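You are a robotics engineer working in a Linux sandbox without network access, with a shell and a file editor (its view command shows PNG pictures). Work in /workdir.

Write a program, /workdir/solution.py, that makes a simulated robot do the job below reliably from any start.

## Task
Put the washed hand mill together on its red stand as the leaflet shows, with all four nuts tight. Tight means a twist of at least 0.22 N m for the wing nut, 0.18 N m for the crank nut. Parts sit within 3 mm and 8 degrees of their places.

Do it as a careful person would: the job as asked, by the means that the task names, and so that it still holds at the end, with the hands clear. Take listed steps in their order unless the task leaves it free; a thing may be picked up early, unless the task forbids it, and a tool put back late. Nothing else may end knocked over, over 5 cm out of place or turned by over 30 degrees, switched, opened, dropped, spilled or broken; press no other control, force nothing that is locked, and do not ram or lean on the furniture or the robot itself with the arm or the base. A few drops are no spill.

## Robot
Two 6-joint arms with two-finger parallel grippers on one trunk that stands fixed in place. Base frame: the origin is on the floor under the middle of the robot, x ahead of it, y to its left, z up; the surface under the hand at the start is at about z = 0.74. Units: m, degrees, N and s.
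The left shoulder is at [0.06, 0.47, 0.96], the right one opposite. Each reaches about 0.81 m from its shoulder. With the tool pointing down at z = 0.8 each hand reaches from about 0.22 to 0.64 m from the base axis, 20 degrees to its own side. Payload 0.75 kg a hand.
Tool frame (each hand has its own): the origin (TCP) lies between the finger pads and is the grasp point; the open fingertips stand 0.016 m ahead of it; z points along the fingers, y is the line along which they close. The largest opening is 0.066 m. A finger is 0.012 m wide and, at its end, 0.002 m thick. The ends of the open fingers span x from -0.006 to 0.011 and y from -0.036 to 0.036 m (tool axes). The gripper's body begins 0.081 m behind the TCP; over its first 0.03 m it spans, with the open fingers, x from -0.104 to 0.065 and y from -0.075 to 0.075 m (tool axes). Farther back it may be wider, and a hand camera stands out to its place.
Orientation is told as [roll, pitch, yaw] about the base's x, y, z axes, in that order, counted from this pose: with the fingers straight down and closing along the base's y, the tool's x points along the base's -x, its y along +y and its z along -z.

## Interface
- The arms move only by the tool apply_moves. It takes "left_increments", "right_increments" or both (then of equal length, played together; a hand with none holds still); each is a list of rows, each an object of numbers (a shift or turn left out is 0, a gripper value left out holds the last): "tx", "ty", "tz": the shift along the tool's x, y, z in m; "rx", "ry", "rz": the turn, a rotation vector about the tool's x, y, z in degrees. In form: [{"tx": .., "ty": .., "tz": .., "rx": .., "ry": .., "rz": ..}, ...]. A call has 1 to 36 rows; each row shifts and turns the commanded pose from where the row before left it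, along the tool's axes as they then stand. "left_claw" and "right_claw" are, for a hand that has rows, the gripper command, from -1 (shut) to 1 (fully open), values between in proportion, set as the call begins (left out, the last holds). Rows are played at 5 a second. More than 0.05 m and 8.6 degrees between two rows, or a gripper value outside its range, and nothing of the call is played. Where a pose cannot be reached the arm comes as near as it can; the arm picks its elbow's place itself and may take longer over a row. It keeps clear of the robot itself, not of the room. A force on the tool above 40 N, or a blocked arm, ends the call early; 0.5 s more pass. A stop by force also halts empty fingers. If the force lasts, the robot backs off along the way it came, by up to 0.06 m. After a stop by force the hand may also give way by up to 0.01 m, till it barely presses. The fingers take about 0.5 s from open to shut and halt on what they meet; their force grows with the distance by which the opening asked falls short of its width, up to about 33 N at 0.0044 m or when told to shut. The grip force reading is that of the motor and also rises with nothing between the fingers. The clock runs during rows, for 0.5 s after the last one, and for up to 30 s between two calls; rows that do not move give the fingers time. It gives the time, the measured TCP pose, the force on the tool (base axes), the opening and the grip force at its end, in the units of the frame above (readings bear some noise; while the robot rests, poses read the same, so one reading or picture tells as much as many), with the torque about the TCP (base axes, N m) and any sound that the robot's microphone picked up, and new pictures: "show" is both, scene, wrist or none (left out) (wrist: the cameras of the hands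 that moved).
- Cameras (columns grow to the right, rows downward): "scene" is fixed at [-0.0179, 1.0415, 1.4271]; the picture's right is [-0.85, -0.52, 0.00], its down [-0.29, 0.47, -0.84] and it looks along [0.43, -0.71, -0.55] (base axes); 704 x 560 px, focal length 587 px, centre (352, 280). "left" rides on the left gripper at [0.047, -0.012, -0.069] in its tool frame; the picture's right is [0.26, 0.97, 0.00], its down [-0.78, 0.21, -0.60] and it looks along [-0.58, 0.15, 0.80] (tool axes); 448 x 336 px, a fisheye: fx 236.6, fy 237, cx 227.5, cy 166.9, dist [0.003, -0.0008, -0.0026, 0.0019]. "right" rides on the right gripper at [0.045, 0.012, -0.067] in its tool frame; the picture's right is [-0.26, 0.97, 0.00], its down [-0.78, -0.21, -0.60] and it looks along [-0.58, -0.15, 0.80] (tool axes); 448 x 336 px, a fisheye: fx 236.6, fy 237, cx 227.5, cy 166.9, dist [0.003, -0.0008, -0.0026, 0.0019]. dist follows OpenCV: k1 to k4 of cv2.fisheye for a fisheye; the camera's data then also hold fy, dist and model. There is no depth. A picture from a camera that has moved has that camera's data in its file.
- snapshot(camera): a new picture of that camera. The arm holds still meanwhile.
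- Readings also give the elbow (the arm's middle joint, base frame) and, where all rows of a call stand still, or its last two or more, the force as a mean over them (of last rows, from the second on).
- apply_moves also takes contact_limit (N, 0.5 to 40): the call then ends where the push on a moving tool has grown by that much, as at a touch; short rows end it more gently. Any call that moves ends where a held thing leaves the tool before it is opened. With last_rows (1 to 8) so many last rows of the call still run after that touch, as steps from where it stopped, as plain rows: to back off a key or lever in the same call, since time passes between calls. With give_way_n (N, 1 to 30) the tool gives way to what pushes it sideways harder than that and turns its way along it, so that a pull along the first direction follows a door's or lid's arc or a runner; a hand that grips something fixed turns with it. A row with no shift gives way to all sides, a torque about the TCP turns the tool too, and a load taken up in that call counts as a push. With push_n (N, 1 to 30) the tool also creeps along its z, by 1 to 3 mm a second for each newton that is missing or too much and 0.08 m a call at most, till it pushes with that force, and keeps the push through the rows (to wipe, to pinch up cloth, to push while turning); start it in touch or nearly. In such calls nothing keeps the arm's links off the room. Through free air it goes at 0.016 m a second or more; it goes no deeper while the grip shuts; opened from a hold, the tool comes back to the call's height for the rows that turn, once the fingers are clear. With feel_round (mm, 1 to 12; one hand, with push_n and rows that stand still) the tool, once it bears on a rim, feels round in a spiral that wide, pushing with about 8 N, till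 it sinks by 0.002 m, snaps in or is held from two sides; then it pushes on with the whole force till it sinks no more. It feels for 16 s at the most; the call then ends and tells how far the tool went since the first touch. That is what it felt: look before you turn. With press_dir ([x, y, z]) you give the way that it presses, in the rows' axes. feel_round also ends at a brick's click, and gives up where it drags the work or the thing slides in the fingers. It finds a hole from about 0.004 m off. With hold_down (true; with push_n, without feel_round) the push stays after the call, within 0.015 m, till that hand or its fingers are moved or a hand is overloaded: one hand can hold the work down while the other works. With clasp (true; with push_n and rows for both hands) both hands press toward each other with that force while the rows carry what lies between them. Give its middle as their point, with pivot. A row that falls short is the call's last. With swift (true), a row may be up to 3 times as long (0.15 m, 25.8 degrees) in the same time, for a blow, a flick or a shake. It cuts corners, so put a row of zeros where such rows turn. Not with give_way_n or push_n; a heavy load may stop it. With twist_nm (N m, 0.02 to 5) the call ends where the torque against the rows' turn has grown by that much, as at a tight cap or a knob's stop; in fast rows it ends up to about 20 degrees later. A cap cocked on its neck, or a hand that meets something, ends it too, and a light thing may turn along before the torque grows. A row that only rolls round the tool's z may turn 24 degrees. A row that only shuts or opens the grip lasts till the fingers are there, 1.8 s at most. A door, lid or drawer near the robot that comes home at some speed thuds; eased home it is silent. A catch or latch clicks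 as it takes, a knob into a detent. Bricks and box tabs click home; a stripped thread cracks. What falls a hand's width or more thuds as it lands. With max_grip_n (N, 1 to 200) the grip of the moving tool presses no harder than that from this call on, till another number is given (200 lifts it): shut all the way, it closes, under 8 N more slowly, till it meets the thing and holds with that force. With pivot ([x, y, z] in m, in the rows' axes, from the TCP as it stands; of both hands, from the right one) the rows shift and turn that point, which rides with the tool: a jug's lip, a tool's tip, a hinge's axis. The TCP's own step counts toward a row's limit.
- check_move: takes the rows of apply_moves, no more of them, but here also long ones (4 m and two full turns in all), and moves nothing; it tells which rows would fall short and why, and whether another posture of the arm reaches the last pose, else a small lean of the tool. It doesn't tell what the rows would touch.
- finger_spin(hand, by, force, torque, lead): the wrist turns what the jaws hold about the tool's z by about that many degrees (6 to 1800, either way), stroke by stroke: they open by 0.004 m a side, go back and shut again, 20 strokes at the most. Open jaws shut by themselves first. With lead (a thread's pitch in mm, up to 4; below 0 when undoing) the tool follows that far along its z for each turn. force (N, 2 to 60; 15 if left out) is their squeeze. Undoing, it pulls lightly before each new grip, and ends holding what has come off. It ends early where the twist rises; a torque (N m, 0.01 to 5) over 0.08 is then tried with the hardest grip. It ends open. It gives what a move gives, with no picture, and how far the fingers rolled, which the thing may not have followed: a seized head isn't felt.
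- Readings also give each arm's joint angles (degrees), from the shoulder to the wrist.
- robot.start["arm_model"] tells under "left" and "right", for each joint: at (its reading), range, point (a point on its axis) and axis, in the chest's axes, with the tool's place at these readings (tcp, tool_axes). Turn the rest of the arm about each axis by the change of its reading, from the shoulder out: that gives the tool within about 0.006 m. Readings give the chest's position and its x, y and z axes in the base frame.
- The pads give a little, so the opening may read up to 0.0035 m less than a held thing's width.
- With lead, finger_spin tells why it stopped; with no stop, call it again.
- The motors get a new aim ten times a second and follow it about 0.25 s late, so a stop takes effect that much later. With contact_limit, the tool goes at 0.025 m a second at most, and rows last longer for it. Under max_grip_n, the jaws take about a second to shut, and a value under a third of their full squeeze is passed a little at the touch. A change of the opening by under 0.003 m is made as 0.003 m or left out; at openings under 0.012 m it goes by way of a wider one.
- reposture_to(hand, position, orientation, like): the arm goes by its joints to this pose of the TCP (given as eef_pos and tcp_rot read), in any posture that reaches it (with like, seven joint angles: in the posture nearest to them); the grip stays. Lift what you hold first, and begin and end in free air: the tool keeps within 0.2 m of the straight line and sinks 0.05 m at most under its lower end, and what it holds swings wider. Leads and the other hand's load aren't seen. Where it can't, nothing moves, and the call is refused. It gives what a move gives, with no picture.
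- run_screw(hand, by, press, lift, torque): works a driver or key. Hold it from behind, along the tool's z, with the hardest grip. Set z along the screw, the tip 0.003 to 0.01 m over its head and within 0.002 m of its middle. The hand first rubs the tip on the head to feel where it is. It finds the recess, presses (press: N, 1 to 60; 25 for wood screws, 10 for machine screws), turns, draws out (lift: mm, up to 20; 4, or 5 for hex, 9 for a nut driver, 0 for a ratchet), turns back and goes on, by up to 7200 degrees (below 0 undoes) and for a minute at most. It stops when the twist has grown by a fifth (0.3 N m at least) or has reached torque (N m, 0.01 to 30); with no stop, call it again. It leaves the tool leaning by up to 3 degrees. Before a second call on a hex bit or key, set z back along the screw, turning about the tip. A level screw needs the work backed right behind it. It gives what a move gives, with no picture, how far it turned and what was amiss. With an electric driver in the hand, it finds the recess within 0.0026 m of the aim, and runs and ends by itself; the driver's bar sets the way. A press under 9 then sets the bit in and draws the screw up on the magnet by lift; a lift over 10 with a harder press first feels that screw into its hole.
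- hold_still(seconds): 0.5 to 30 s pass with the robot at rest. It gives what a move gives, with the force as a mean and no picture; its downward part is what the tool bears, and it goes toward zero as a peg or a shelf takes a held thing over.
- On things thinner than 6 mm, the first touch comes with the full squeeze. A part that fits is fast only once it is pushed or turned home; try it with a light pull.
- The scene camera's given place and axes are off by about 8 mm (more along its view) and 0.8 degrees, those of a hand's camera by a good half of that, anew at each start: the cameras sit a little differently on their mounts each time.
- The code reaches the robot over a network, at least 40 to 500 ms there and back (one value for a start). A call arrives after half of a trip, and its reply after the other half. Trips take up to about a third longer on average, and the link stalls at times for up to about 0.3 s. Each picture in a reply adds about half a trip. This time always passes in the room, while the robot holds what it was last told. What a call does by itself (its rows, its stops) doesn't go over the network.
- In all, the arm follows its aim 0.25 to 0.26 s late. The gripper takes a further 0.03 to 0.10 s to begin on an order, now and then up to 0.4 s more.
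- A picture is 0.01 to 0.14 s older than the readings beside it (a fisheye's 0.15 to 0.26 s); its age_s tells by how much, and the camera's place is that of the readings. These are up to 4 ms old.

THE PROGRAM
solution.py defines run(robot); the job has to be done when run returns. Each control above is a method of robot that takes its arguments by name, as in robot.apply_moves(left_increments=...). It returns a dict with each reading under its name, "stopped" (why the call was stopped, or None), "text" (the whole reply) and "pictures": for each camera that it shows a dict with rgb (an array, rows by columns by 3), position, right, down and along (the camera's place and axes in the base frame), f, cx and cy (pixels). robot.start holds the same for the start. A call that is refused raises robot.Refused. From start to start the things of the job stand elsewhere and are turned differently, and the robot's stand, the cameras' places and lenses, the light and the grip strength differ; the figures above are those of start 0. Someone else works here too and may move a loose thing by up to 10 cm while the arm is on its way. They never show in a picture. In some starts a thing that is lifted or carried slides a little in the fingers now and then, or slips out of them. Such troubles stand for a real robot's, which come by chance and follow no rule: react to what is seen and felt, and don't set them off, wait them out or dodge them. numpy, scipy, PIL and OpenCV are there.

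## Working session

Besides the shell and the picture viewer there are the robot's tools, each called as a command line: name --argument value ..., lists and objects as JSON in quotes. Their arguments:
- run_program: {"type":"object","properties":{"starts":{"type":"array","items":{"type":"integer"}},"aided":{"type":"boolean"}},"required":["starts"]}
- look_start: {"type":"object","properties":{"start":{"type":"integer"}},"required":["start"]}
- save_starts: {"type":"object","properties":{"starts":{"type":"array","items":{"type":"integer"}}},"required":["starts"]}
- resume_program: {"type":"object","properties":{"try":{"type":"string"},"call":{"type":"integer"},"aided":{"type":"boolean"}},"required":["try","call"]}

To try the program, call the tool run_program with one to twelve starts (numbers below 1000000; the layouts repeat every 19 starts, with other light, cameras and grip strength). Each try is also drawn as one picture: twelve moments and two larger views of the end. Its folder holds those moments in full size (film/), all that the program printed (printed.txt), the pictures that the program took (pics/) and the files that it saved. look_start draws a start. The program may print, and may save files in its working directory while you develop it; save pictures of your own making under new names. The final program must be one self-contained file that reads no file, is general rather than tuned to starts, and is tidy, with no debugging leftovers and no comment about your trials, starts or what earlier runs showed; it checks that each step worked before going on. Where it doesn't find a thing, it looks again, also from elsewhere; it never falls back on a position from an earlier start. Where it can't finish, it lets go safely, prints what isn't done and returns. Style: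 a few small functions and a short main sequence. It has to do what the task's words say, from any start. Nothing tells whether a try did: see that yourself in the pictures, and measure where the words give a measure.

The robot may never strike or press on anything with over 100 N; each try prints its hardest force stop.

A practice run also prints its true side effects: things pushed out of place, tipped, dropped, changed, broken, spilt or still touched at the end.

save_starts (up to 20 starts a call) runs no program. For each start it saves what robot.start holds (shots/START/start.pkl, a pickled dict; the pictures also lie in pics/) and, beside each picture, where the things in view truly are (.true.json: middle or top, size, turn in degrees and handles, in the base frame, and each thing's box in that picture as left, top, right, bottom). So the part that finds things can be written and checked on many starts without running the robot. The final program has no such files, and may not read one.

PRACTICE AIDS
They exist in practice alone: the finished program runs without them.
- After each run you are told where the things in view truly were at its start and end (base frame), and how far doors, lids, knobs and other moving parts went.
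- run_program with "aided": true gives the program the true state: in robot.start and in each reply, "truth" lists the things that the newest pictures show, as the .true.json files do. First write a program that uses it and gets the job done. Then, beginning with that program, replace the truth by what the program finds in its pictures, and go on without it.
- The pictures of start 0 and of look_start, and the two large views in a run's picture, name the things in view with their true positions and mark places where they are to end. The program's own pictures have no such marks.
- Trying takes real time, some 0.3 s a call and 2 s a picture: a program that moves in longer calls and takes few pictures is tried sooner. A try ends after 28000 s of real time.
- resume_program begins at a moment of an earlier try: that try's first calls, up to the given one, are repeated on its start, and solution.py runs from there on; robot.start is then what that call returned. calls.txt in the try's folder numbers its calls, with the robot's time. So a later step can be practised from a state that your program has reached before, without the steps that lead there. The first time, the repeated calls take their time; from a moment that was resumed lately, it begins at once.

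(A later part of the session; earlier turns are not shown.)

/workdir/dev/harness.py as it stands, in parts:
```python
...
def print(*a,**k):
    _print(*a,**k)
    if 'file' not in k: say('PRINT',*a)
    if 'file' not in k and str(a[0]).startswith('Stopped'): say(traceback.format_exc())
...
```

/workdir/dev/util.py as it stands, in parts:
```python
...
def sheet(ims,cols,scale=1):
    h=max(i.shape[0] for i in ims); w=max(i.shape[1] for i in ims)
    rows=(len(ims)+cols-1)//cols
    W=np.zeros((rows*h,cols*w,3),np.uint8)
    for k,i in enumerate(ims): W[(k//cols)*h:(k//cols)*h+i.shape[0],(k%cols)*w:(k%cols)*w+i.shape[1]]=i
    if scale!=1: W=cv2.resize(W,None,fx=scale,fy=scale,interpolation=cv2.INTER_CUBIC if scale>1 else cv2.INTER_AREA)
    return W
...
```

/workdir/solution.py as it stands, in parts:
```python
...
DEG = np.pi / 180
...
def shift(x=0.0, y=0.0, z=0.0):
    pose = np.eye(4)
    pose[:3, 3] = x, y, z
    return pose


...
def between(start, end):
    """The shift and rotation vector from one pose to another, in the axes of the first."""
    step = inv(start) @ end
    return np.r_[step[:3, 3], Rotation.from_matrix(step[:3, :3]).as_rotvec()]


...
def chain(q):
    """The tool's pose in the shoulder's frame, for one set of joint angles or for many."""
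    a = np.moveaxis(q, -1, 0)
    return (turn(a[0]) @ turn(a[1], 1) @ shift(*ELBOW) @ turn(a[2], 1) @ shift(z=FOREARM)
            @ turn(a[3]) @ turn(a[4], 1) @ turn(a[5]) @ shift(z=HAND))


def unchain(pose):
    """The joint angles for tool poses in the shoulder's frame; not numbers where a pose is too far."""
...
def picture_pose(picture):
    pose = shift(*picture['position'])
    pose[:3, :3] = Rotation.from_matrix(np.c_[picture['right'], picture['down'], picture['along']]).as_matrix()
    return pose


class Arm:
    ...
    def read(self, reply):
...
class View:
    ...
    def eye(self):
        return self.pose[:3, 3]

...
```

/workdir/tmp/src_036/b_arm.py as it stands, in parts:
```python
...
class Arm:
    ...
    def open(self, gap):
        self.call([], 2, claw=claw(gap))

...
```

```bash
cd /workdir && cat src/b_arm.py; cat runs/036_start256/pics/999_right.json | head -c 600; cat tmp/sh2.py
```

```text
# ---------------------------------------------------------------- arms

ELBOW, FOREARM, HAND = (0.05955, 0.0, 0.3), 0.3, 0.1997
LIMITS = np.radians([(-100, -60, 23, -110, 8, -170), (100, 69.5, 165, 110, 121, 170)])
STIFFNESS = np.array([43, 265, 227, 78, 37, 10.4])
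ERROR_SPREAD = np.r_[[1.5 * DEG] * 6, [8 * MM] * 3, [0.5 * DEG] * 3, [2 * MM] * 3, [0.3 * DEG] * 2]
OPENING, TIP = 66 * MM, 16 * MM
ROLL = np.eye(6)[5]


def chain(q):
    """The tool's pose in the shoulder's frame, for one set of joint angles or for many."""
    a = np.moveaxis(q, -1, 0)
    return (turn(a[0]) @ turn(a[1], 1) @ shift(*ELBOW) @ turn(a[2], 1) @ shift(z=FOREARM)
            @ turn(a[3]) @ turn(a[4], 1) @ turn(a[5]) @ shift(z=HAND))


def unchain(pose):
    """The joint angles for tool poses in the shoulder's frame; not numbers where a pose is too far."""
    x, y, z = np.moveaxis(pose[..., :3, 3] - HAND * pose[..., :3, 2], -1, 0)
    upper, crook, pan = norm(ELBOW), np.arctan2(ELBOW[0], ELBOW[2]), np.arctan2(y, x)
    with np.errstate(invalid='ignore'):
        bend = np.arccos((x * x + y * y + z * z - upper ** 2 - FOREARM ** 2) / (2 * upper * FOREARM))
    pitch = np.arctan2(np.hypot(x, y), z) - np.arctan2(FOREARM * np.sin(bend), upper + FOREARM * np.cos(bend))
    wrist = turn(-pitch - bend, 1) @ turn(-pan) @ pose
    return np.stack([pan, pitch - crook, bend + crook, np.arctan2(wrist[..., 1, 2], wrist[..., 0, 2]),
                     np.arccos(np.clip(wrist[..., 2, 2], -1, 1)),
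                     np.arctan2(wrist[..., 2, 1], -wrist[..., 2, 0])], -1)


def lead(q, side=0):
    """How far the joints' orders must run ahead of them: against their weight, and against friction on one side."""
    tool = chain(q)
    reach = norm(tool[:2, 3] - HAND * tool[:2, 2])
    sag = np.radians([0, 3 * reach - 0.3, 0.35, -0.55 * np.sin(q[3]) * np.sin(q[4]), 0.15, 0])
    return side * np.radians([0.11, 1.6 * reach + 0.06, 0.35, 0.1, 0.14, 0.12]) - sag


def spaced(start, end, pace):
    """Postures that lead from one to another in steps of the tool of at most `pace` and 8 degrees."""
    probe = chain(np.linspace(start, end, 9))
    steps = np.array([between(a, b) for a, b in zip(probe, probe[1:])]) * 8
    count = max(norm(steps[:, :3], axis=1).max() / pace, norm(steps[:, 3:], axis=1).max() / (8 * DEG))
    return list(np.linspace(start, end, int(count) + 2)[1:])


def claw(gap):
    return min(2 * gap / OPENING - 1, 1)


def picture_pose(picture):
    pose = shift(*picture['position'])
    pose[:3, :3] = Rotation.from_matrix(np.c_[picture['right'], picture['down'], picture['along']]).as_matrix()
    return pose


class Arm:
    """One arm. `error` holds what calibration finds: joint offsets, the camera's mount, the shoulder's place.
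    `order` is the posture that the motors are believed to aim at, with a variance of `doubt` times their jitter's.
    `load` is the thing in its fingers, taken from `source` with `grip`; `grasp` is the tool's pose in the load's
    frame as it was taken or has since slipped to, and `hold` is the same as the newest picture shows it."""

    def __init__(self, robot, side):
        self.robot, self.side = robot, side
        self.outward = 1 if side == 'left' else -1
        self.shoulder = shift(0.06, 0.47 * self.outward, 0.96)
        self.error = np.zeros(len(ERROR_SPREAD))
        self.load = self.source = self.grip = self.grasp = self.hold = self.wood = None
        self.read(robot.start)
        self.order, self.doubt = self.q + lead(self.q), 3.5
        self.mount = inv(self.shoulder @ chain(self.q)) @ picture_pose(robot.start['pictures'][side])

    def read(self, reply):
        pose = shift(*reply[self.side + '_eef_pos'])
        pose[:3, :3] = Rotation.from_euler('xyz', reply[self.side + '_tcp_rot'], degrees=True).as_matrix()
        angles = np.delete(np.radians(reply[self.side + '_joint angles']), 2)
        angles[[0, 3, 5]] *= -self.outward
        self.q = self.blend(angles, pose @ turn(np.pi, 1))
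        self.gap = reply[self.side + '_finger_gap']
        self.reply = reply

    def blend(self, q, pose):
        """The joint angles that agree best with both the angles and the tool pose as read."""
        here, weight = chain(q), np.array([3, 3, 3, 1, 1, 1])
        slope = np.array([between(here, there) for there in chain(q + 1e-5 * np.eye(6))]) * weight / 1e-5
        miss = between(self.shoulder @ here, pose) * weight
        return q + np.linalg.solve(slope @ slope.T + np.eye(6), slope @ miss)

    def base(self, error):
        return self.shoulder @ motion(np.r_[error[12:], 0])

    def tool(self, q=None):
        """Where the tool truly is."""
        return self.base(self.error) @ chain((self.q if q is None else q) + self.error[:6])

    def camera(self, q, error):
        return self.base(error) @ chain(q + error[:6]) @ self.mount @ motion(error[6:12])

    def joints(self, pose):
        return unchain(inv(self.base(self.error)) @ pose) - self.error[:6]

    def reachable(self, q):
        low, high = np.minimum(LIMITS[0], self.q - 2 * DEG), np.maximum(LIMITS[1], self.q + 2 * DEG)
        return np.all((q > low) & (q < high), axis=-1)

    def bearing(self, point):
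        return np.arctan2(point[1] - self.shoulder[1, 3], point[0] - self.shoulder[0, 3])

    def call(self, orders, rest=0, claw=None, **options):
        """Plays joint orders as rows, then some rows at rest."""
        poses = chain(np.array([self.order, *orders]))
        steps = [between(a, b) / np.repeat([1, DEG], 3) for a, b in zip(poses, poses[1:])] + [np.zeros(6)] * rest
        rows = [dict(zip(('tx', 'ty', 'tz', 'rx', 'ry', 'rz'), step.tolist())) for step in steps]
        if claw is not None:
            options[self.side + '_claw'] = float(claw)
        self.order = orders[-1] if len(orders) else self.order
        for first in range(0, len(rows), 36):
            wanted = {k: v for k, v in options.items() if k != 'show' or first + 36 >= len(rows)}
            self.read(self.robot.apply_moves(**{self.side + '_increments': rows[first:first + 36]}, **wanted))
            if self.reply['stopped'] or 'out of reach' in self.reply['text']:
                self.order, self.doubt = self.q + lead(self.q), 3.5
                raise Trouble(f"the {self.side} arm was stopped ({self.reply['stopped'] or 'out of reach'})")

    def follow(self, path, pace=40 * MM, rest=1, free=True, **options):
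        """Goes through joint postures, with at most `pace` a row. In free air it learns from its miss."""
        orders, last, side = [self.order], self.q, np.zeros(6)
        for q in path:
            side, before = np.where(abs(q - last) > 0.03 * DEG, np.sign(q - last), side), side
            if any(side != before):
                orders += spaced(orders[-1], last + lead(last, side), 40 * MM)
            orders, last = orders + spaced(orders[-1], q + lead(q, side), pace), q
        self.doubt += (0.2 + 0.3 * abs(last - self.q)[:5].max()) ** 2
        self.call(orders[1:], rest, **options)
        if free:
            gain = self.doubt / (self.doubt + np.where(side, 1, 3))
            self.order, self.doubt = self.order + gain * (self.q - last), self.doubt * (1 - gain)

    def glide(self, pose, pace=6 * MM, **options):
        """Goes to a pose along a straight line."""
        here = self.tool()
        step = between(here, pose)
        count = int(max(norm(step[:3]) / (10 * MM), norm(step[3:]) / (6 * DEG))) + 1
        path = self.joints(np.array([here @ motion(step * (k + 1) / count) for k in range(count)]))
        if not self.reachable(path).all():
            raise Trouble(f'the {self.side} arm cannot reach that far')
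        self.follow(path, pace, **options)

    def settle(self, pose, level, upright, tries=5):
        """Goes to a pose until the fingertips are within these distances of their place."""
        for _ in range(tries):
            miss = carry(self.tool(), TIP * UP) - carry(pose, TIP * UP)
            if norm(miss[:2]) < level and abs(miss[2]) < upright:
                return
            if miss[2] > 3 * MM and self.reply[self.side + '_force'][2] > 14:
                self.doubt = 3.5
                raise Trouble(f'the {self.side} hand has come down on something')
            self.glide(pose)

    def roll(self, angle, pace=20 * DEG, **options):
        """Turns the last joint alone."""
        self.call(np.linspace(self.order, self.order + angle * ROLL, int(abs(angle) / pace) + 2)[1:], **options)

    @contextmanager
    def pressing(self, force):
        """Lets the soft joints press with a force on what the fingers hold."""
        levers = (self.tool(self.q + 1e-5 * np.eye(6)) - self.tool())[:, :3, 3] / 1e-5
        offset, shares = levers @ force / STIFFNESS, np.array([[0.3], [0.7], [1.0]])
        self.call(self.order + shares * offset)
        yield
        self.call(self.order - shares * offset)

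    def twist(self):
        """The torque against a forward roll."""
        return -self.tool()[:3, 2] @ self.reply[self.side + '_moment']

    def open(self, gap):
        self.call([], 2, claw=claw(gap))

    def holds(self, grip):
        """Whether the fingers are held apart by something as wide as the grip."""
        return max(grip.width - 5 * MM, 0.5 * MM) < self.gap < grip.width + 3 * MM

    def shut(self, grip):
        self.call([], 3, claw=-1, max_grip_n=grip.squeeze)
        return self.holds(grip)

    def look(self):
        self.call([], 1, show='wrist')
        return View(self)
{"position": [0.4129, -0.1688, 1.0299], "right": [-0.9932, -0.0309, 0.1128], "down": [0.1069, 0.1524, 0.9825], "along": [-0.0476, 0.9879, -0.1481], "f": 236.6, "cx": 227.5, "cy": 166.9, "fy": 237.0, "dist": [0.003, -0.0008, -0.0026, 0.0019], "model": "fisheye", "age_s": 0.219}exec(open('/workdir/dev/rec.py').read()); import numpy as np,cv2
L=readlog(f'/workdir/runs/{sys.argv[1]}/log.pkl')
cv2.imwrite('tmp/sheet.jpg',sheet([label(np.array(list(L[int(n)][2]['pictures'].values())[0]['rgb']),n) for n in sys.argv[3:]],int(sys.argv[2]))[...,::-1])
```

```bash
cd /workdir && cat > tmp/pl.py <<'E'
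# pl.py RUN FROM TO [side]: pictures of an unlogged run with TCP estimates
import sys,glob,json,numpy as np,re
run=sys.argv[1]; a,b=int(sys.argv[2]),int(sys.argv[3])
T={int(l.split()[0]):float(l.split()[1]) for l in open(f'/workdir/runs/{run}/calls.txt')}
M={'left':(np.array([0.047,-0.012,-0.069]),np.array([[0.26,0.97,0],[-0.78,0.21,-0.6],[-0.58,0.15,0.8]]).T),'right':(np.array([0.045,0.012,-0.067]),np.array([[-0.26,0.97,0],[-0.78,-0.21,-0.6],[-0.58,-0.15,0.8]]).T)}
out=[]
for f in sorted(glob.glob(f'/workdir/runs/{run}/pics/*.json'),key=lambda f:int(f.split('/')[-1].split('_')[0])):
    n,s=f.split('/')[-1][:-5].split('_'); n=int(n)
    if not a<=n<=b or s=='scene' or (len(sys.argv)>4 and s!=sys.argv[4]): continue
    d=json.load(open(f)); R=np.c_[d['right'],d['down'],d['along']]@M[s][1].T
    p=np.array(d['position'])-R@M[s][0]
    out.append('%d%s(%d,%d,%d)'%(n,s[0],*(p*1e3).round()))
print(' '.join(out))
E
python3 tmp/pl.py 036_start256 40 1081 right
```

```text
57r(334,-406,832) 58r(352,-405,830) 61r(327,-407,794) 69r(327,-408,777) 72r(329,-408,806) 76r(449,-39,832) 80r(447,-41,824) 88r(428,-32,865) 89r(446,-41,867) 91r(535,-228,943) 92r(477,-198,927) 94r(539,-224,933) 101r(538,-223,876) 105r(538,-224,915) 108r(448,-41,938) 115r(413,-37,972) 116r(448,-78,964) 117r(568,-100,863) 119r(579,-173,815) 121r(592,-87,783) 125r(594,-92,766) 129r(594,-92,797) 132r(453,-50,956) 137r(452,-50,932) 143r(409,-41,913) 145r(452,-95,904) 181r(452,-91,911) 182r(393,-36,920) 183r(405,-292,841) 185r(425,-303,837) 187r(398,-295,806) 192r(399,-294,782) 194r(399,-296,811) 198r(447,-42,985) 202r(447,-43,961) 208r(421,-68,925) 209r(450,-90,919) 237r(461,-76,915) 238r(396,-39,916) 240r(482,-279,832) 241r(490,-298,826) 243r(478,-272,794) 248r(478,-274,770) 250r(479,-274,801) 254r(530,-43,886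) 259r(533,-43,891) 268r(515,-63,900) 269r(529,-75,879) 271r(389,-373,830) 272r(397,-370,828) 274r(384,-378,794) 281r(382,-377,769) 283r(383,-377,799) 287r(405,32,891) 298r(357,-554,827) 299r(354,-572,822) 301r(347,-548,793) 305r(348,-547,768) 307r(348,-547,798) 312r(409,-111,888) 318r(403,-100,889) 319r(434,-137,880) 348r(451,-72,950) 349r(417,-38,952) 350r(299,-394,815) 351r(282,-441,809) 353r(273,-410,774) 359r(273,-409,760) 361r(275,-408,789) 364r(530,-42,880) 370r(519,-55,905) 371r(530,-74,908) 372r(393,-216,817) 373r(413,-214,818) 376r(390,-219,779) 381r(392,-222,760) 383r(393,-221,790) 386r(404,32,876) 399r(615,-234,817) 400r(616,-228,818) 402r(632,-236,776) 408r(630,-228,760) 410r(632,-227,791) 413r(405,-113,878) 420r(410,-110,916) 421r(421,-122,910) 422r(510,-50,911) 423r(527,-100,879) 475r(297,6,793) 481r(297,3,761) 483r(297,2,788) 487r(527,-45,878) 493r(517,-57,930) 494r(530,-77,918) 498r(527,-45,873) 504r(531,-45,862) 510r(531,-46,879) 518r(531,-46,875) 528r(527,-35,874) 535r(530,-47,873) 541r(529,-46,866) 550r(528,-45,875) 557r(530,-47,860) 564r(529,-45,859) 571r(527,-47,854) 577r(531,-45,874) 589r(510,-38,865) 595r(533,-79,919) 596r(517,-59,929) 600r(532,-45,866) 607r(530,-47,862) 617r(518,-56,922) 618r(528,-75,916) 624r(482,-198,824) 625r(496,-202,826) 627r(469,-191,788) 632r(471,-190,762) 634r(473,-189,792) 636r(378,-237,784) 641r(383,-227,828) 642r(368,-208,826) 644r(372,-245,781) 655r(375,-226,829) 656r(368,-203,825) 659r(371,-239,785) 668r(373,-238,763) 671r(372,-239,793) 673r(306,-175,792) 678r(295,-169,829) 679r(277,-145,841) 681r(304,-167,796) 686r(303,-166,767) 688r(304,-166,796) 691r(404,32,881) 695r(407,32,882) 699r(406,31,883) 704r(405,31,881) 708r(404,31,882) 796r(412,-109,914) 797r(386,-79,906) 840r(303,-169,822) 841r(319,-152,823) 842r(310,-171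,906) 843r(357,-224,883) 844r(310,-245,885) 845r(396,-243,840) 846r(312,-293,840) 847r(298,-159,839) 848r(282,-142,837) 849r(315,-146,837) 850r(299,-161,828) 851r(300,-182,824) 853r(296,-161,792) 859r(296,-161,762) 861r(297,-160,792) 865r(411,-111,880) 871r(410,-106,929) 872r(426,-123,926) 876r(411,-112,878) 882r(408,-115,871) 888r(410,-111,872) 894r(408,-115,872) 900r(410,-111,870) 906r(409,-114,870) 911r(409,-114,870) 917r(409,-114,870) 923r(409,-111,867) 928r(409,-112,867) 933r(409,-111,867) 942r(410,-106,930) 943r(412,-132,925) 968r(455,-71,989) 969r(390,-38,980) 970r(463,-402,885) 971r(467,-476,863) 973r(510,-435,778) 982r(514,-434,766) 985r(513,-434,796) 988r(448,-42,971) 992r(447,-41,955) 998r(375,-30,1050) 999r(409,-89,1015) 1000r(377,-480,823) 1001r(381,-460,822) 1003r(372,-486,783) 1009r(370,-485,764) 1011r(371,-485,794) 1016r(452,-44,968) 1022r(439,-57,1010) 1023r(446,-58,1009) 1027r(450,-40,964) 1038r(451,-40,952) 1045r(451,-39,963) 1054r(450,-41,953) 1062r(451,-39,953) 1070r(451,-40,952) 1078r(452,-43,958)
```

```bash
cd /workdir && cat > tmp/sh3.py <<'E'
# sh3.py RUN COLS CALLS...: sheet from pics/
import sys,glob,cv2,numpy as np
run,cols=sys.argv[1],int(sys.argv[2]); ims=[]
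for n in sys.argv[3:]:
    f=[g for g in glob.glob(f'/workdir/runs/{run}/pics/{int(n):03d}_*.png')][0]
    im=cv2.imread(f); cv2.putText(im,n,(5,20),0,0.7,(0,255,255),2); ims.append(im)
while len(ims)%cols: ims.append(ims[0]*0)
cv2.imwrite('/workdir/tmp/sheet.jpg',np.vstack([np.hstack(ims[i:i+cols]) for i in range(0,len(ims),cols)]))
E
python3 tmp/sh3.py 036_start256 4 498 504 510 518 528 535 541 550 557 564 571 577 589 595 600 607; sed -n '494,660p' runs/036_start256/calls.txt | awk '{printf "%s:%.1f ", $1, $2-p; p=$2}'
```

```text
494:1322.0 495:1.0 496:3.2 497:1.6 498:1.2 499:4.4 500:0.9 501:1.0 502:3.2 503:1.6 504:1.2 505:1.2 506:3.9 507:1.0 508:1.0 509:3.2 510:1.6 511:1.2 512:1.2 513:4.2 514:1.1 515:1.0 516:3.2 517:2.0 518:1.2 519:7.0 520:1.2 521:1.0 522:3.2 523:1.5 524:1.2 525:1.2 526:9.0 527:0.8 528:0.8 529:0.8 530:0.8 531:0.8 532:1.0 533:1.1 534:2.3 535:1.3 536:2.0 537:1.2 538:1.2 539:2.9 540:3.9 541:7.9 542:2.0 543:1.0 544:1.4 545:1.3 546:11.2 547:1.7 548:0.8 549:1.0 550:1.0 551:3.2 552:1.4 553:1.2 554:1.4 555:3.4 556:0.8 557:0.8 558:1.0 559:1.0 560:1.8 561:2.5 562:3.9 563:5.3 564:5.7 565:5.1 566:6.2 567:4.7 568:5.1 569:7.8 570:0.8 571:1.5 572:2.0 573:1.2 574:1.4 575:0.8 576:2.9 577:0.8 578:5.7 579:0.8 580:2.0 581:1.2 582:1.2 583:2.0 584:2.2 585:3.9 586:6.2 587:0.8 588:1.5 589:1.8 590:1.2 591:1.2 592:1.2 593:1.2 594:1.2 595:0.9 596:1.2 597:1.5 598:3.4 599:3.9 600:5.8 601:0.8 602:1.3 603:1.8 604:1.4 605:1.2 606:1.2 607:1.2 608:1.2 609:1.4 610:0.8 611:2.3 612:1.2 613:0.8 614:8.5 615:0.8 616:2.4 617:1.4 618:1.2 619:1.8 620:3.8 621:4.1 622:2.1 623:0.8 624:1.5 625:2.2 626:1.2 627:1.4 628:0.8 629:2.9 630:0.8 631:8.2 632:1.6 633:0.8 634:1.7 635:1.6 636:1.4 637:0.9 638:1.5 639:1.8 640:1.7 641:0.8 642:1.6 643:1.8 644:1.4 645:0.8 646:1.4 647:1.6 648:1.4 649:0.8 650:1.4 651:1.7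 652:3.2 653:1.0 654:1.6 655:7.2 656:5.6 657:5.2 658:5.5 659:2.2 660:1.0 
```

View /workdir/tmp/sheet.jpg

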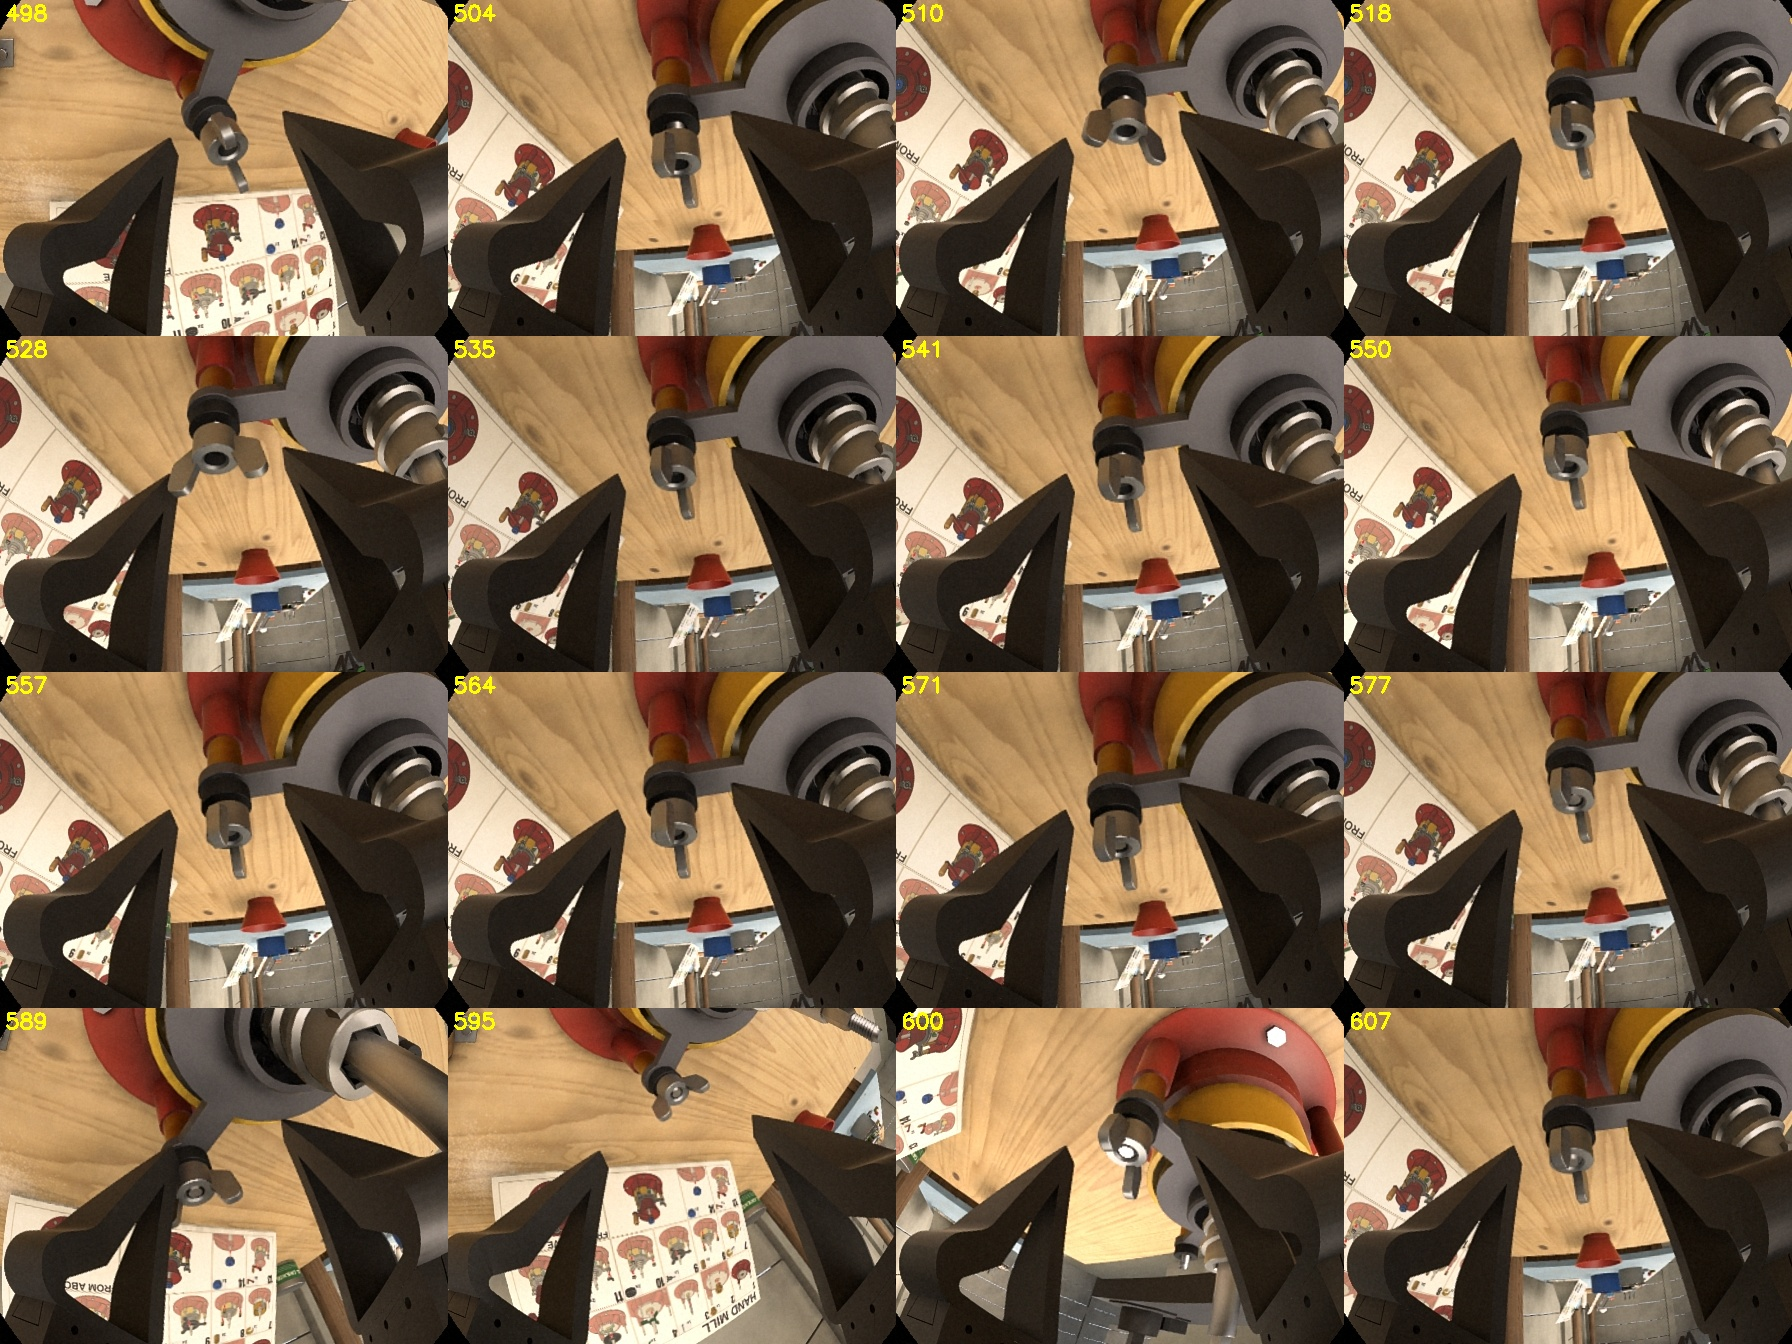

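```bash
cd /workdir && python3 tmp/sh3.py 036_start256 4 624 627 632 636 641 642 644 655 656 659 668 673; ls runs/036_start256/pics | sort -n | tail -2; python3 tmp/pl.py 036_start241 40 2000 left; grep -h -o "passed its limit at [0-9]* N" runs/0[23]*/say.txt | sort | uniq -c | sort -k6 -n | tail -20
```

```text
1144_right.json
1144_right.png
41l(576,584,980) 42l(493,777,979) 44l(445,632,981) 45l(479,469,981) 47l(446,305,981) 48l(472,193,982) 49l(389,92,981) 51l(405,302,1022) 52l(439,451,1022) 53l(420,597,1021) 55l(599,138,829) 57l(609,164,820) 60l(613,136,790) 70l(614,132,774) 76l(612,137,808) 78l(590,267,789) 119l(362,-11,836) 121l(345,-20,832) 123l(363,-5,796) 127l(362,-4,778) 130l(361,-4,805) 133l(448,148,834) 137l(448,150,826) 144l(448,143,869) 145l(459,170,862) 152l(527,-32,935) 159l(526,-33,850) 162l(526,-33,890) 166l(447,165,906) 172l(455,151,974) 173l(408,92,955) 181l(380,-104,796) 186l(382,-104,776) 188l(383,-105,805) 192l(437,144,967) 197l(436,143,942) 205l(476,188,909) 206l(411,99,903) 207l(367,387,855) 208l(368,450,834) 210l(347,373,782) 216l(345,372,763) 218l(345,372,790) 222l(434,144,973) 227l(433,143,947) 233l(475,185,923) 234l(385,134,918) 259l(390,-27,813) 267l(395,-26,785) 269l(394,-26,812) 272l(443,152,986) 277l(444,153,962) 283l(474,179,946) 284l(403,143,932) 285l(467,604,886) 286l(437,674,863) 288l(456,665,805) 294l(455,666,787) 296l(455,665,815) 302l(459,96,856) 308l(425,114,920) 309l(499,198,908) 316l(266,-86,796) 321l(268,-88,768) 323l(268,-87,796) 326l(532,149,887) 332l(531,146,890) 333l(525,192,880) 335l(269,76,829) 336l(263,55,824) 338l(263,82,794) 343l(264,82,769) 345l(264,82,798) 348l(406,220,890) 355l(408,224,891) 356l(434,256,876) 380l(412,68,886) 381l(377,45,878) 382l(565,374,870) 383l(567,456,842) 385l(556,374,792) 392l(557,374,771) 395l(556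,375,799) 400l(448,157,888) 407l(446,185,953) 409l(405,88,936) 433l(376,-25,782) 439l(381,-25,760) 441l(381,-26,791) 444l(528,150,878) 450l(532,151,913) 451l(541,167,909) 474l(377,-26,778) 480l(382,-26,760) 482l(382,-26,791) 485l(405,221,881) 491l(409,222,915) 492l(431,217,908) 515l(412,76,912) 516l(378,47,903) 517l(535,154,914) 518l(527,171,912) 519l(283,249,826) 520l(278,213,811) 522l(285,256,782) 528l(286,256,759) 530l(287,256,789) 533l(373,322,784) 538l(382,318,828) 539l(378,343,825) 540l(371,324,909) 541l(323,245,882) 542l(433,285,881) 543l(288,279,887) 544l(405,429,855) 545l(253,298,816) 546l(259,354,807) 547l(251,289,808) 548l(372,311,824) 550l(352,298,822) 551l(365,299,821) 552l(377,322,831) 553l(391,378,809) 555l(378,323,791) 559l(379,322,762) 561l(378,323,791) 564l(532,152,876) 568l(533,152,880) 575l(527,148,932) 576l(520,134,929) 581l(533,152,877) 587l(529,150,868) 594l(530,151,873) 599l(530,150,876) 606l(532,150,880) 614l(529,152,865) 620l(532,150,877) 628l(529,150,873) 634l(530,152,865) 640l(532,149,874) 646l(529,153,862) 656l(521,144,929) 657l(512,147,932) 658l(421,221,913) 659l(406,242,914) 660l(327,93,828) 662l(327,65,821) 664l(319,91,787) 669l(319,89,762) 671l(320,88,790) 673l(283,230,786) 678l(295,237,829) 679l(309,227,820) 681l(301,247,782) 686l(301,247,758) 688l(301,246,789) 690l(466,356,781) 695l(467,342,830) 696l(450,317,828) 697l(467,329,911) 698l(491,416,884) 699l(499,267,884) 702l(449,264,888) 703l(368,275,862) 704l(479,338,823) 705l(480,365,820) 706l(509,329,806) 707l(480,335,828) 708l(474,316,822) 710l(472,344,796) 716l(472,344,764) 718l(472,344,793) 721l(405,217,882) 725l(406,218,882) 732l(407,220,930) 733l(388,231,931) 737l(408,222,875) 743l(406,223,874) 748l(407,223,873) 753l(408,223,873) 758l(407,223,873) 764l(406,222,871) 769l(406,222,871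) 774l(405,223,870) 779l(406,223,870) 784l(406,223,870) 791l(408,222,867) 800l(405,229,929) 801l(382,209,930) 802l(408,76,915) 803l(416,94,908) 804l(285,-17,829) 805l(292,-15,828) 807l(303,0,776) 814l(306,-2,756) 816l(305,-1,786) 818l(279,89,785) 823l(285,85,826) 824l(299,81,819) 826l(280,93,792) 831l(280,93,761) 833l(280,93,789) 837l(403,79,878) 843l(406,85,930) 844l(377,71,928) 848l(403,75,878) 854l(404,78,869) 860l(404,76,876) 866l(404,79,869) 872l(405,76,875) 878l(403,78,867) 884l(403,76,873) 891l(403,80,866) 897l(404,76,872) 903l(403,78,865) 909l(404,75,871) 915l(403,79,863) 924l(404,72,930) 925l(418,95,923) 926l(624,558,898) 927l(564,648,868) 929l(606,637,837) 935l(605,641,814) 938l(605,641,843) 944l(467,209,924) 951l(459,154,995) 952l(411,95,980) 953l(546,57,918) 954l(603,123,884) 956l(593,58,789) 960l(597,55,772) 962l(597,54,802) 965l(437,148,972) 969l(438,146,959) 975l(428,108,1052) 976l(452,150,1040) 977l(584,253,829) 978l(586,231,825) 980l(590,257,789) 984l(591,255,768) 986l(591,255,796) 990l(450,151,970) 998l(443,154,1013) 999l(428,158,1015) 1003l(450,150,959) 1009l(449,151,956) 1016l(447,151,961) 1023l(450,151,956) 1030l(447,152,958) 1038l(449,151,953) 1044l(449,148,953) 1059l(451,161,1013) 1060l(405,140,1010) 1064l(448,151,955) 1071l(439,158,1063) 1072l(412,139,1061) 1076l(445,152,956) 1083l(446,151,1062) 1084l(438,217,1046)
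     10 passed its limit at 40 N
      2 passed its limit at 42 N
      2 passed its limit at 44 N
      2 passed its limit at 45 N
      1 passed its limit at 49 N
      2 passed its limit at 51 N
```

View /workdir/tmp/sheet.jpg

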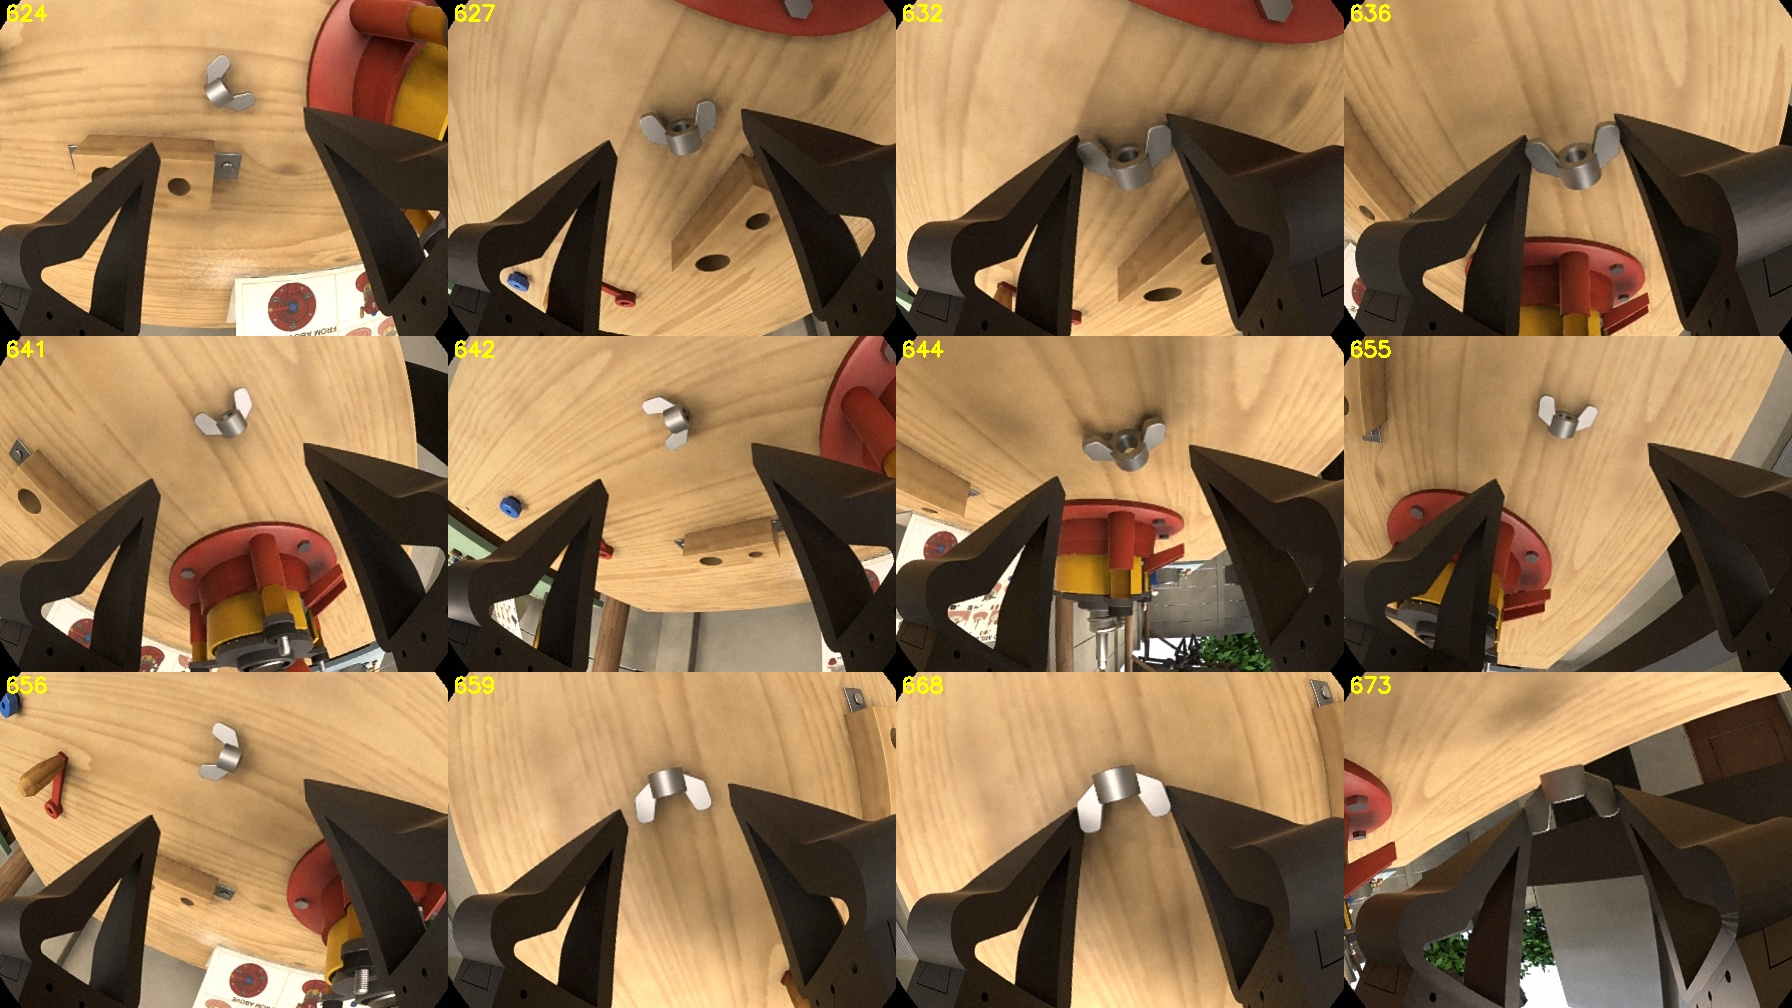

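```bash
cd /workdir && cat > tmp/pj.py <<'E'
import sys,glob,json,pickle
exec(open('/workdir/solution.py').read())
np.set_printoptions(precision=1,suppress=True,linewidth=200)
run=sys.argv[1]
for n in sys.argv[2:]:
    f=glob.glob(f'/workdir/runs/{run}/pics/{int(n):03d}_*.json')[0]; side=f[:-5].split('_')[-1]
    M={'left':(np.array([0.047,-0.012,-0.069]),np.array([[0.26,0.97,0],[-0.78,0.21,-0.6],[-0.58,0.15,0.8]]).T),'right':(np.array([0.045,0.012,-0.067]),np.array([[-0.26,0.97,0],[-0.78,-0.21,-0.6],[-0.58,-0.15,0.8]]).T)}[side]
    m=shift(*M[0]); m[:3,:3]=Rotation.from_matrix(M[1]).as_matrix()
    tool=picture_pose(json.load(open(f)))@inv(m); sh=shift(0.06,0.47 if side=='left' else -0.47,0.96)
    q=unchain(inv(sh)@tool)
    J=np.array([between(chain(q),t) for t in chain(q+1e-5*np.eye(6))])/1e-5
    print(n,side,tool[:3,3]*1e3,'z',tool[:3,2].round(2).tolist(),'y',tool[:3,1].round(2).tolist(),'q',q/DEG,'N per Nm',norm(inv(J)[:3],axis=0))
E
python3 tmp/pj.py 036_start256 498 571 577 589 600 627 644 659; python3 tmp/pj.py 036_start241 60 70 76 78; python3 tmp/sh3.py 036_start241 4 55 57 60 70 76 78 538 541
```

```text
498 right [527.2 -45.3 872.4] z [0.04, 0.36, -0.93] y [-0.52, 0.81, 0.29] q [37.6 55.2 39.3 15.8 71.2  3.7] N per Nm [ 1.7  7.  13.6  0.8  6.8  2.7]
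571 right [527.3 -46.6 853.9] z [0.03, 0.35, -0.94] y [-1.0, 0.03, -0.02] q [ 37.5  56.4  40.3  15.8  69.7 -54.7] N per Nm [ 1.7  6.7 13.1  0.8  6.6  2.7]
577 right [531.5 -44.7 873.8] z [0.06, 0.37, -0.93] y [-1.0, 0.04, -0.05] q [ 37.4  55.1  39.4  15.8  70.1 -54. ] N per Nm [ 1.7  6.9 13.6  0.8  6.8  2.7]
589 right [509.8 -38.2 865. ] z [-0.01, 0.34, -0.94] y [-0.55, 0.78, 0.29] q [38.9 55.5 39.9 16.5 72.8  1.9] N per Nm [ 1.7  6.8 13.3  0.7  6.7  2.7]
600 right [532.5 -44.6 866.4] z [0.04, 0.36, -0.93] y [-0.63, -0.72, -0.31] q [  37.3   57.    37.1   15.8   71.5 -106.5] N per Nm [ 1.7  7.5 14.8  0.8  7.4  2.8]
627 right [ 469.2 -190.6  788.3] z [0.03, -0.01, -1.0] y [0.8, 0.6, 0.02] q [34.9 40.3 82.5 -1.8 56.1 89.3] N per Nm [2.  3.5 5.7 0.1 3.5 2.1]
644 right [ 371.8 -244.7  780.7] z [0.12, 0.54, -0.83] y [-0.99, 0.06, -0.11] q [  22.1   23.   129.7   78.    27.9 -137.6] N per Nm [3.2 3.7 3.8 7.4 1.6 7.9]
659 right [ 370.9 -239.   784.5] z [0.21, 0.39, -0.9] y [0.98, -0.09, 0.19] q [ 29.7  19.8 129.6  59.2  15.7  67.2] N per Nm [ 3.2  3.7  3.8 11.6  2.4 12.4]
60 left [613.3 135.4 790.4] z [0.32, -0.32, -0.89] y [-0.79, -0.61, -0.06] q [ -28.9   55.4   56.7  -10.9   42.3 -149.7] N per Nm [1.8 4.6 8.6 1.5 4.6 2.8]
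70 left [613.8 131.6 774.1] z [0.33, -0.33, -0.89] y [-0.78, -0.62, -0.06] q [ -29.2   57.4   56.1  -11.2   40.4 -150. ] N per Nm [1.8 4.6 8.6 1.6 4.6 2.9]
76 left [611.6 136.4 807.5] z [0.31, -0.31, -0.9] y [-0.75, -0.66, -0.03] q [ -29.    53.9   56.    -9.8   45.3 -154.7] N per Nm [1.8 4.6 8.7 1.3 4.7 2.6]
78 left [589.6 267.  788.9] z [0.05, -0.39, -0.92] y [-1.0, 0.02, -0.06] q [-13.5  49.5  67.6 -26.   56.9 -88.6] N per Nm [1.9 3.9 7.  1.2 3.7 2.8]
```

View /workdir/tmp/sheet.jpg

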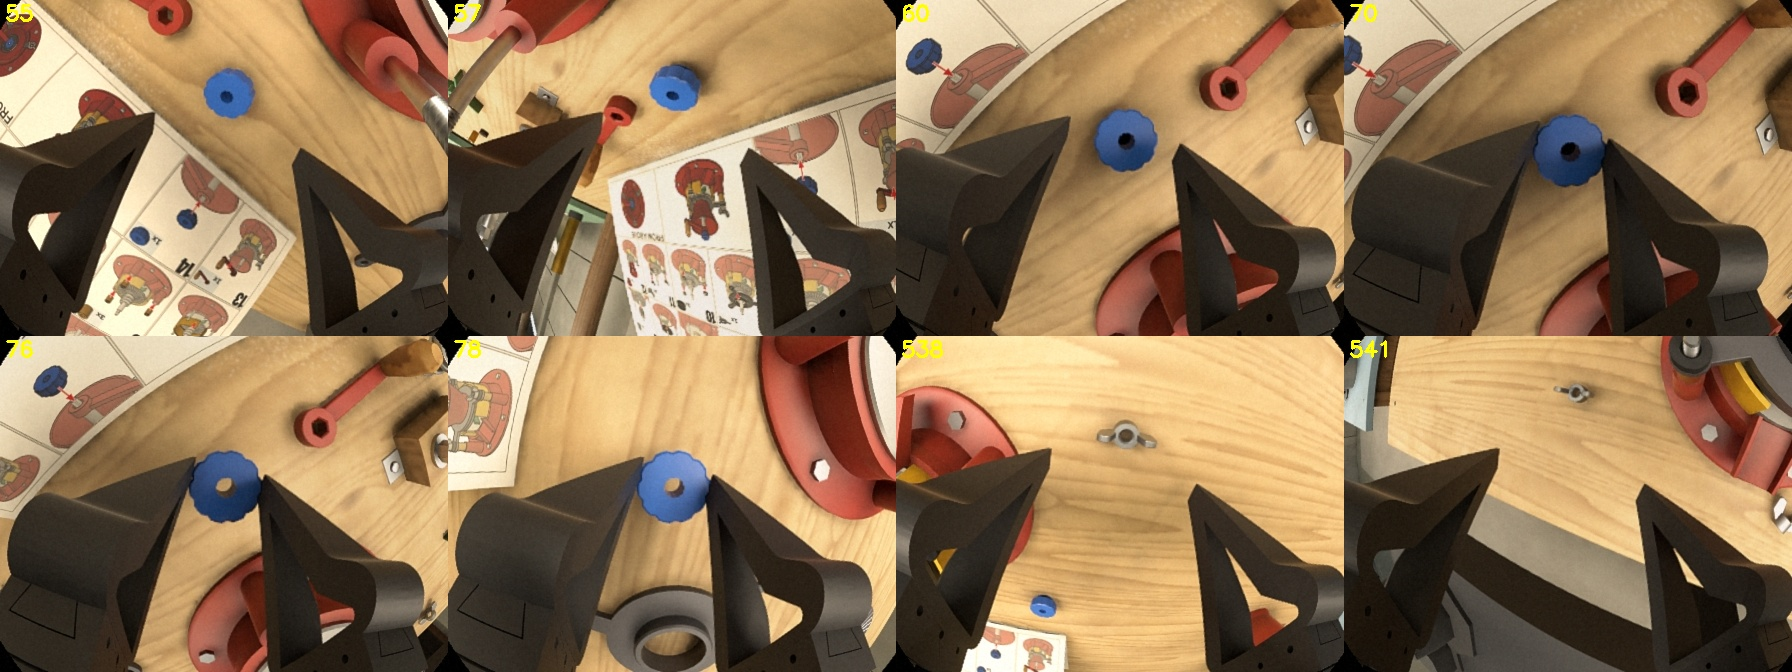

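```bash
cd /workdir && grep -n -i "wrench\|tighten" runs/035_start218/say.txt | head -8 | cut -c1-160; cat dev/rec.py | head -30; cat dev/sol_dev.py | head -70
```

```text
409:[447] wrench right tilt 22
620:[629] wrench left tilt 2
756:[774] wrench right tilt 1
942:[935] wrench right tilt 8
1017:[1008] wrench right tilt 8
# development helpers: loads the modules, logs replies, watchdog
sys_=__import__("sys"); sys_.path.insert(0,"/workdir/dev")
import glob,pickle,signal,time,sys,os
def load_src(g,upto='z'):
    for f in sorted(glob.glob('/workdir/src/*.py')):
        if os.path.basename(f)[0]<=upto: exec(compile(open(f).read(),f,'exec'),g)
def watchdog(sec):
    def _dog(*a): signal.alarm(200); raise RuntimeError('watchdog')
    signal.signal(signal.SIGALRM,_dog); signal.alarm(sec)
class Rec:
    def __init__(s,robot,name='log.pkl'):
        s.robot=robot; s.start=robot.start; s.Refused=robot.Refused; s.f=open(name,'wb'); s.n=0; s.note(('start',{},robot.start)); s.truth=robot.start.get('truth')
    def note(s,x):
        if s.f.tell()>35e6: s.part=s.__dict__.get('part',0)+1; s.f=open('log.pkl%02d'%s.part,'wb')
        pickle.dump(x,s.f); s.f.flush()
    def __getattr__(s,n):
        def f(**k):
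            if s.n>=s.__dict__.get('most',9999): raise RuntimeError('too many calls')
            r=getattr(s.robot,n)(**k); s.n+=1; s.note((n,k,dict(r))); s.last=r
            return r
        return f
def readlog(path):
    out=[]
    for name in sorted(glob.glob(path+'*')):
        f=open(name,'rb')
        try:
            while True: out.append(pickle.load(f))
        except EOFError: pass
    return out
class Fake:
exec(open('/workdir/dev/harness.py').read())
run=guarded(run,8000,1700)
```

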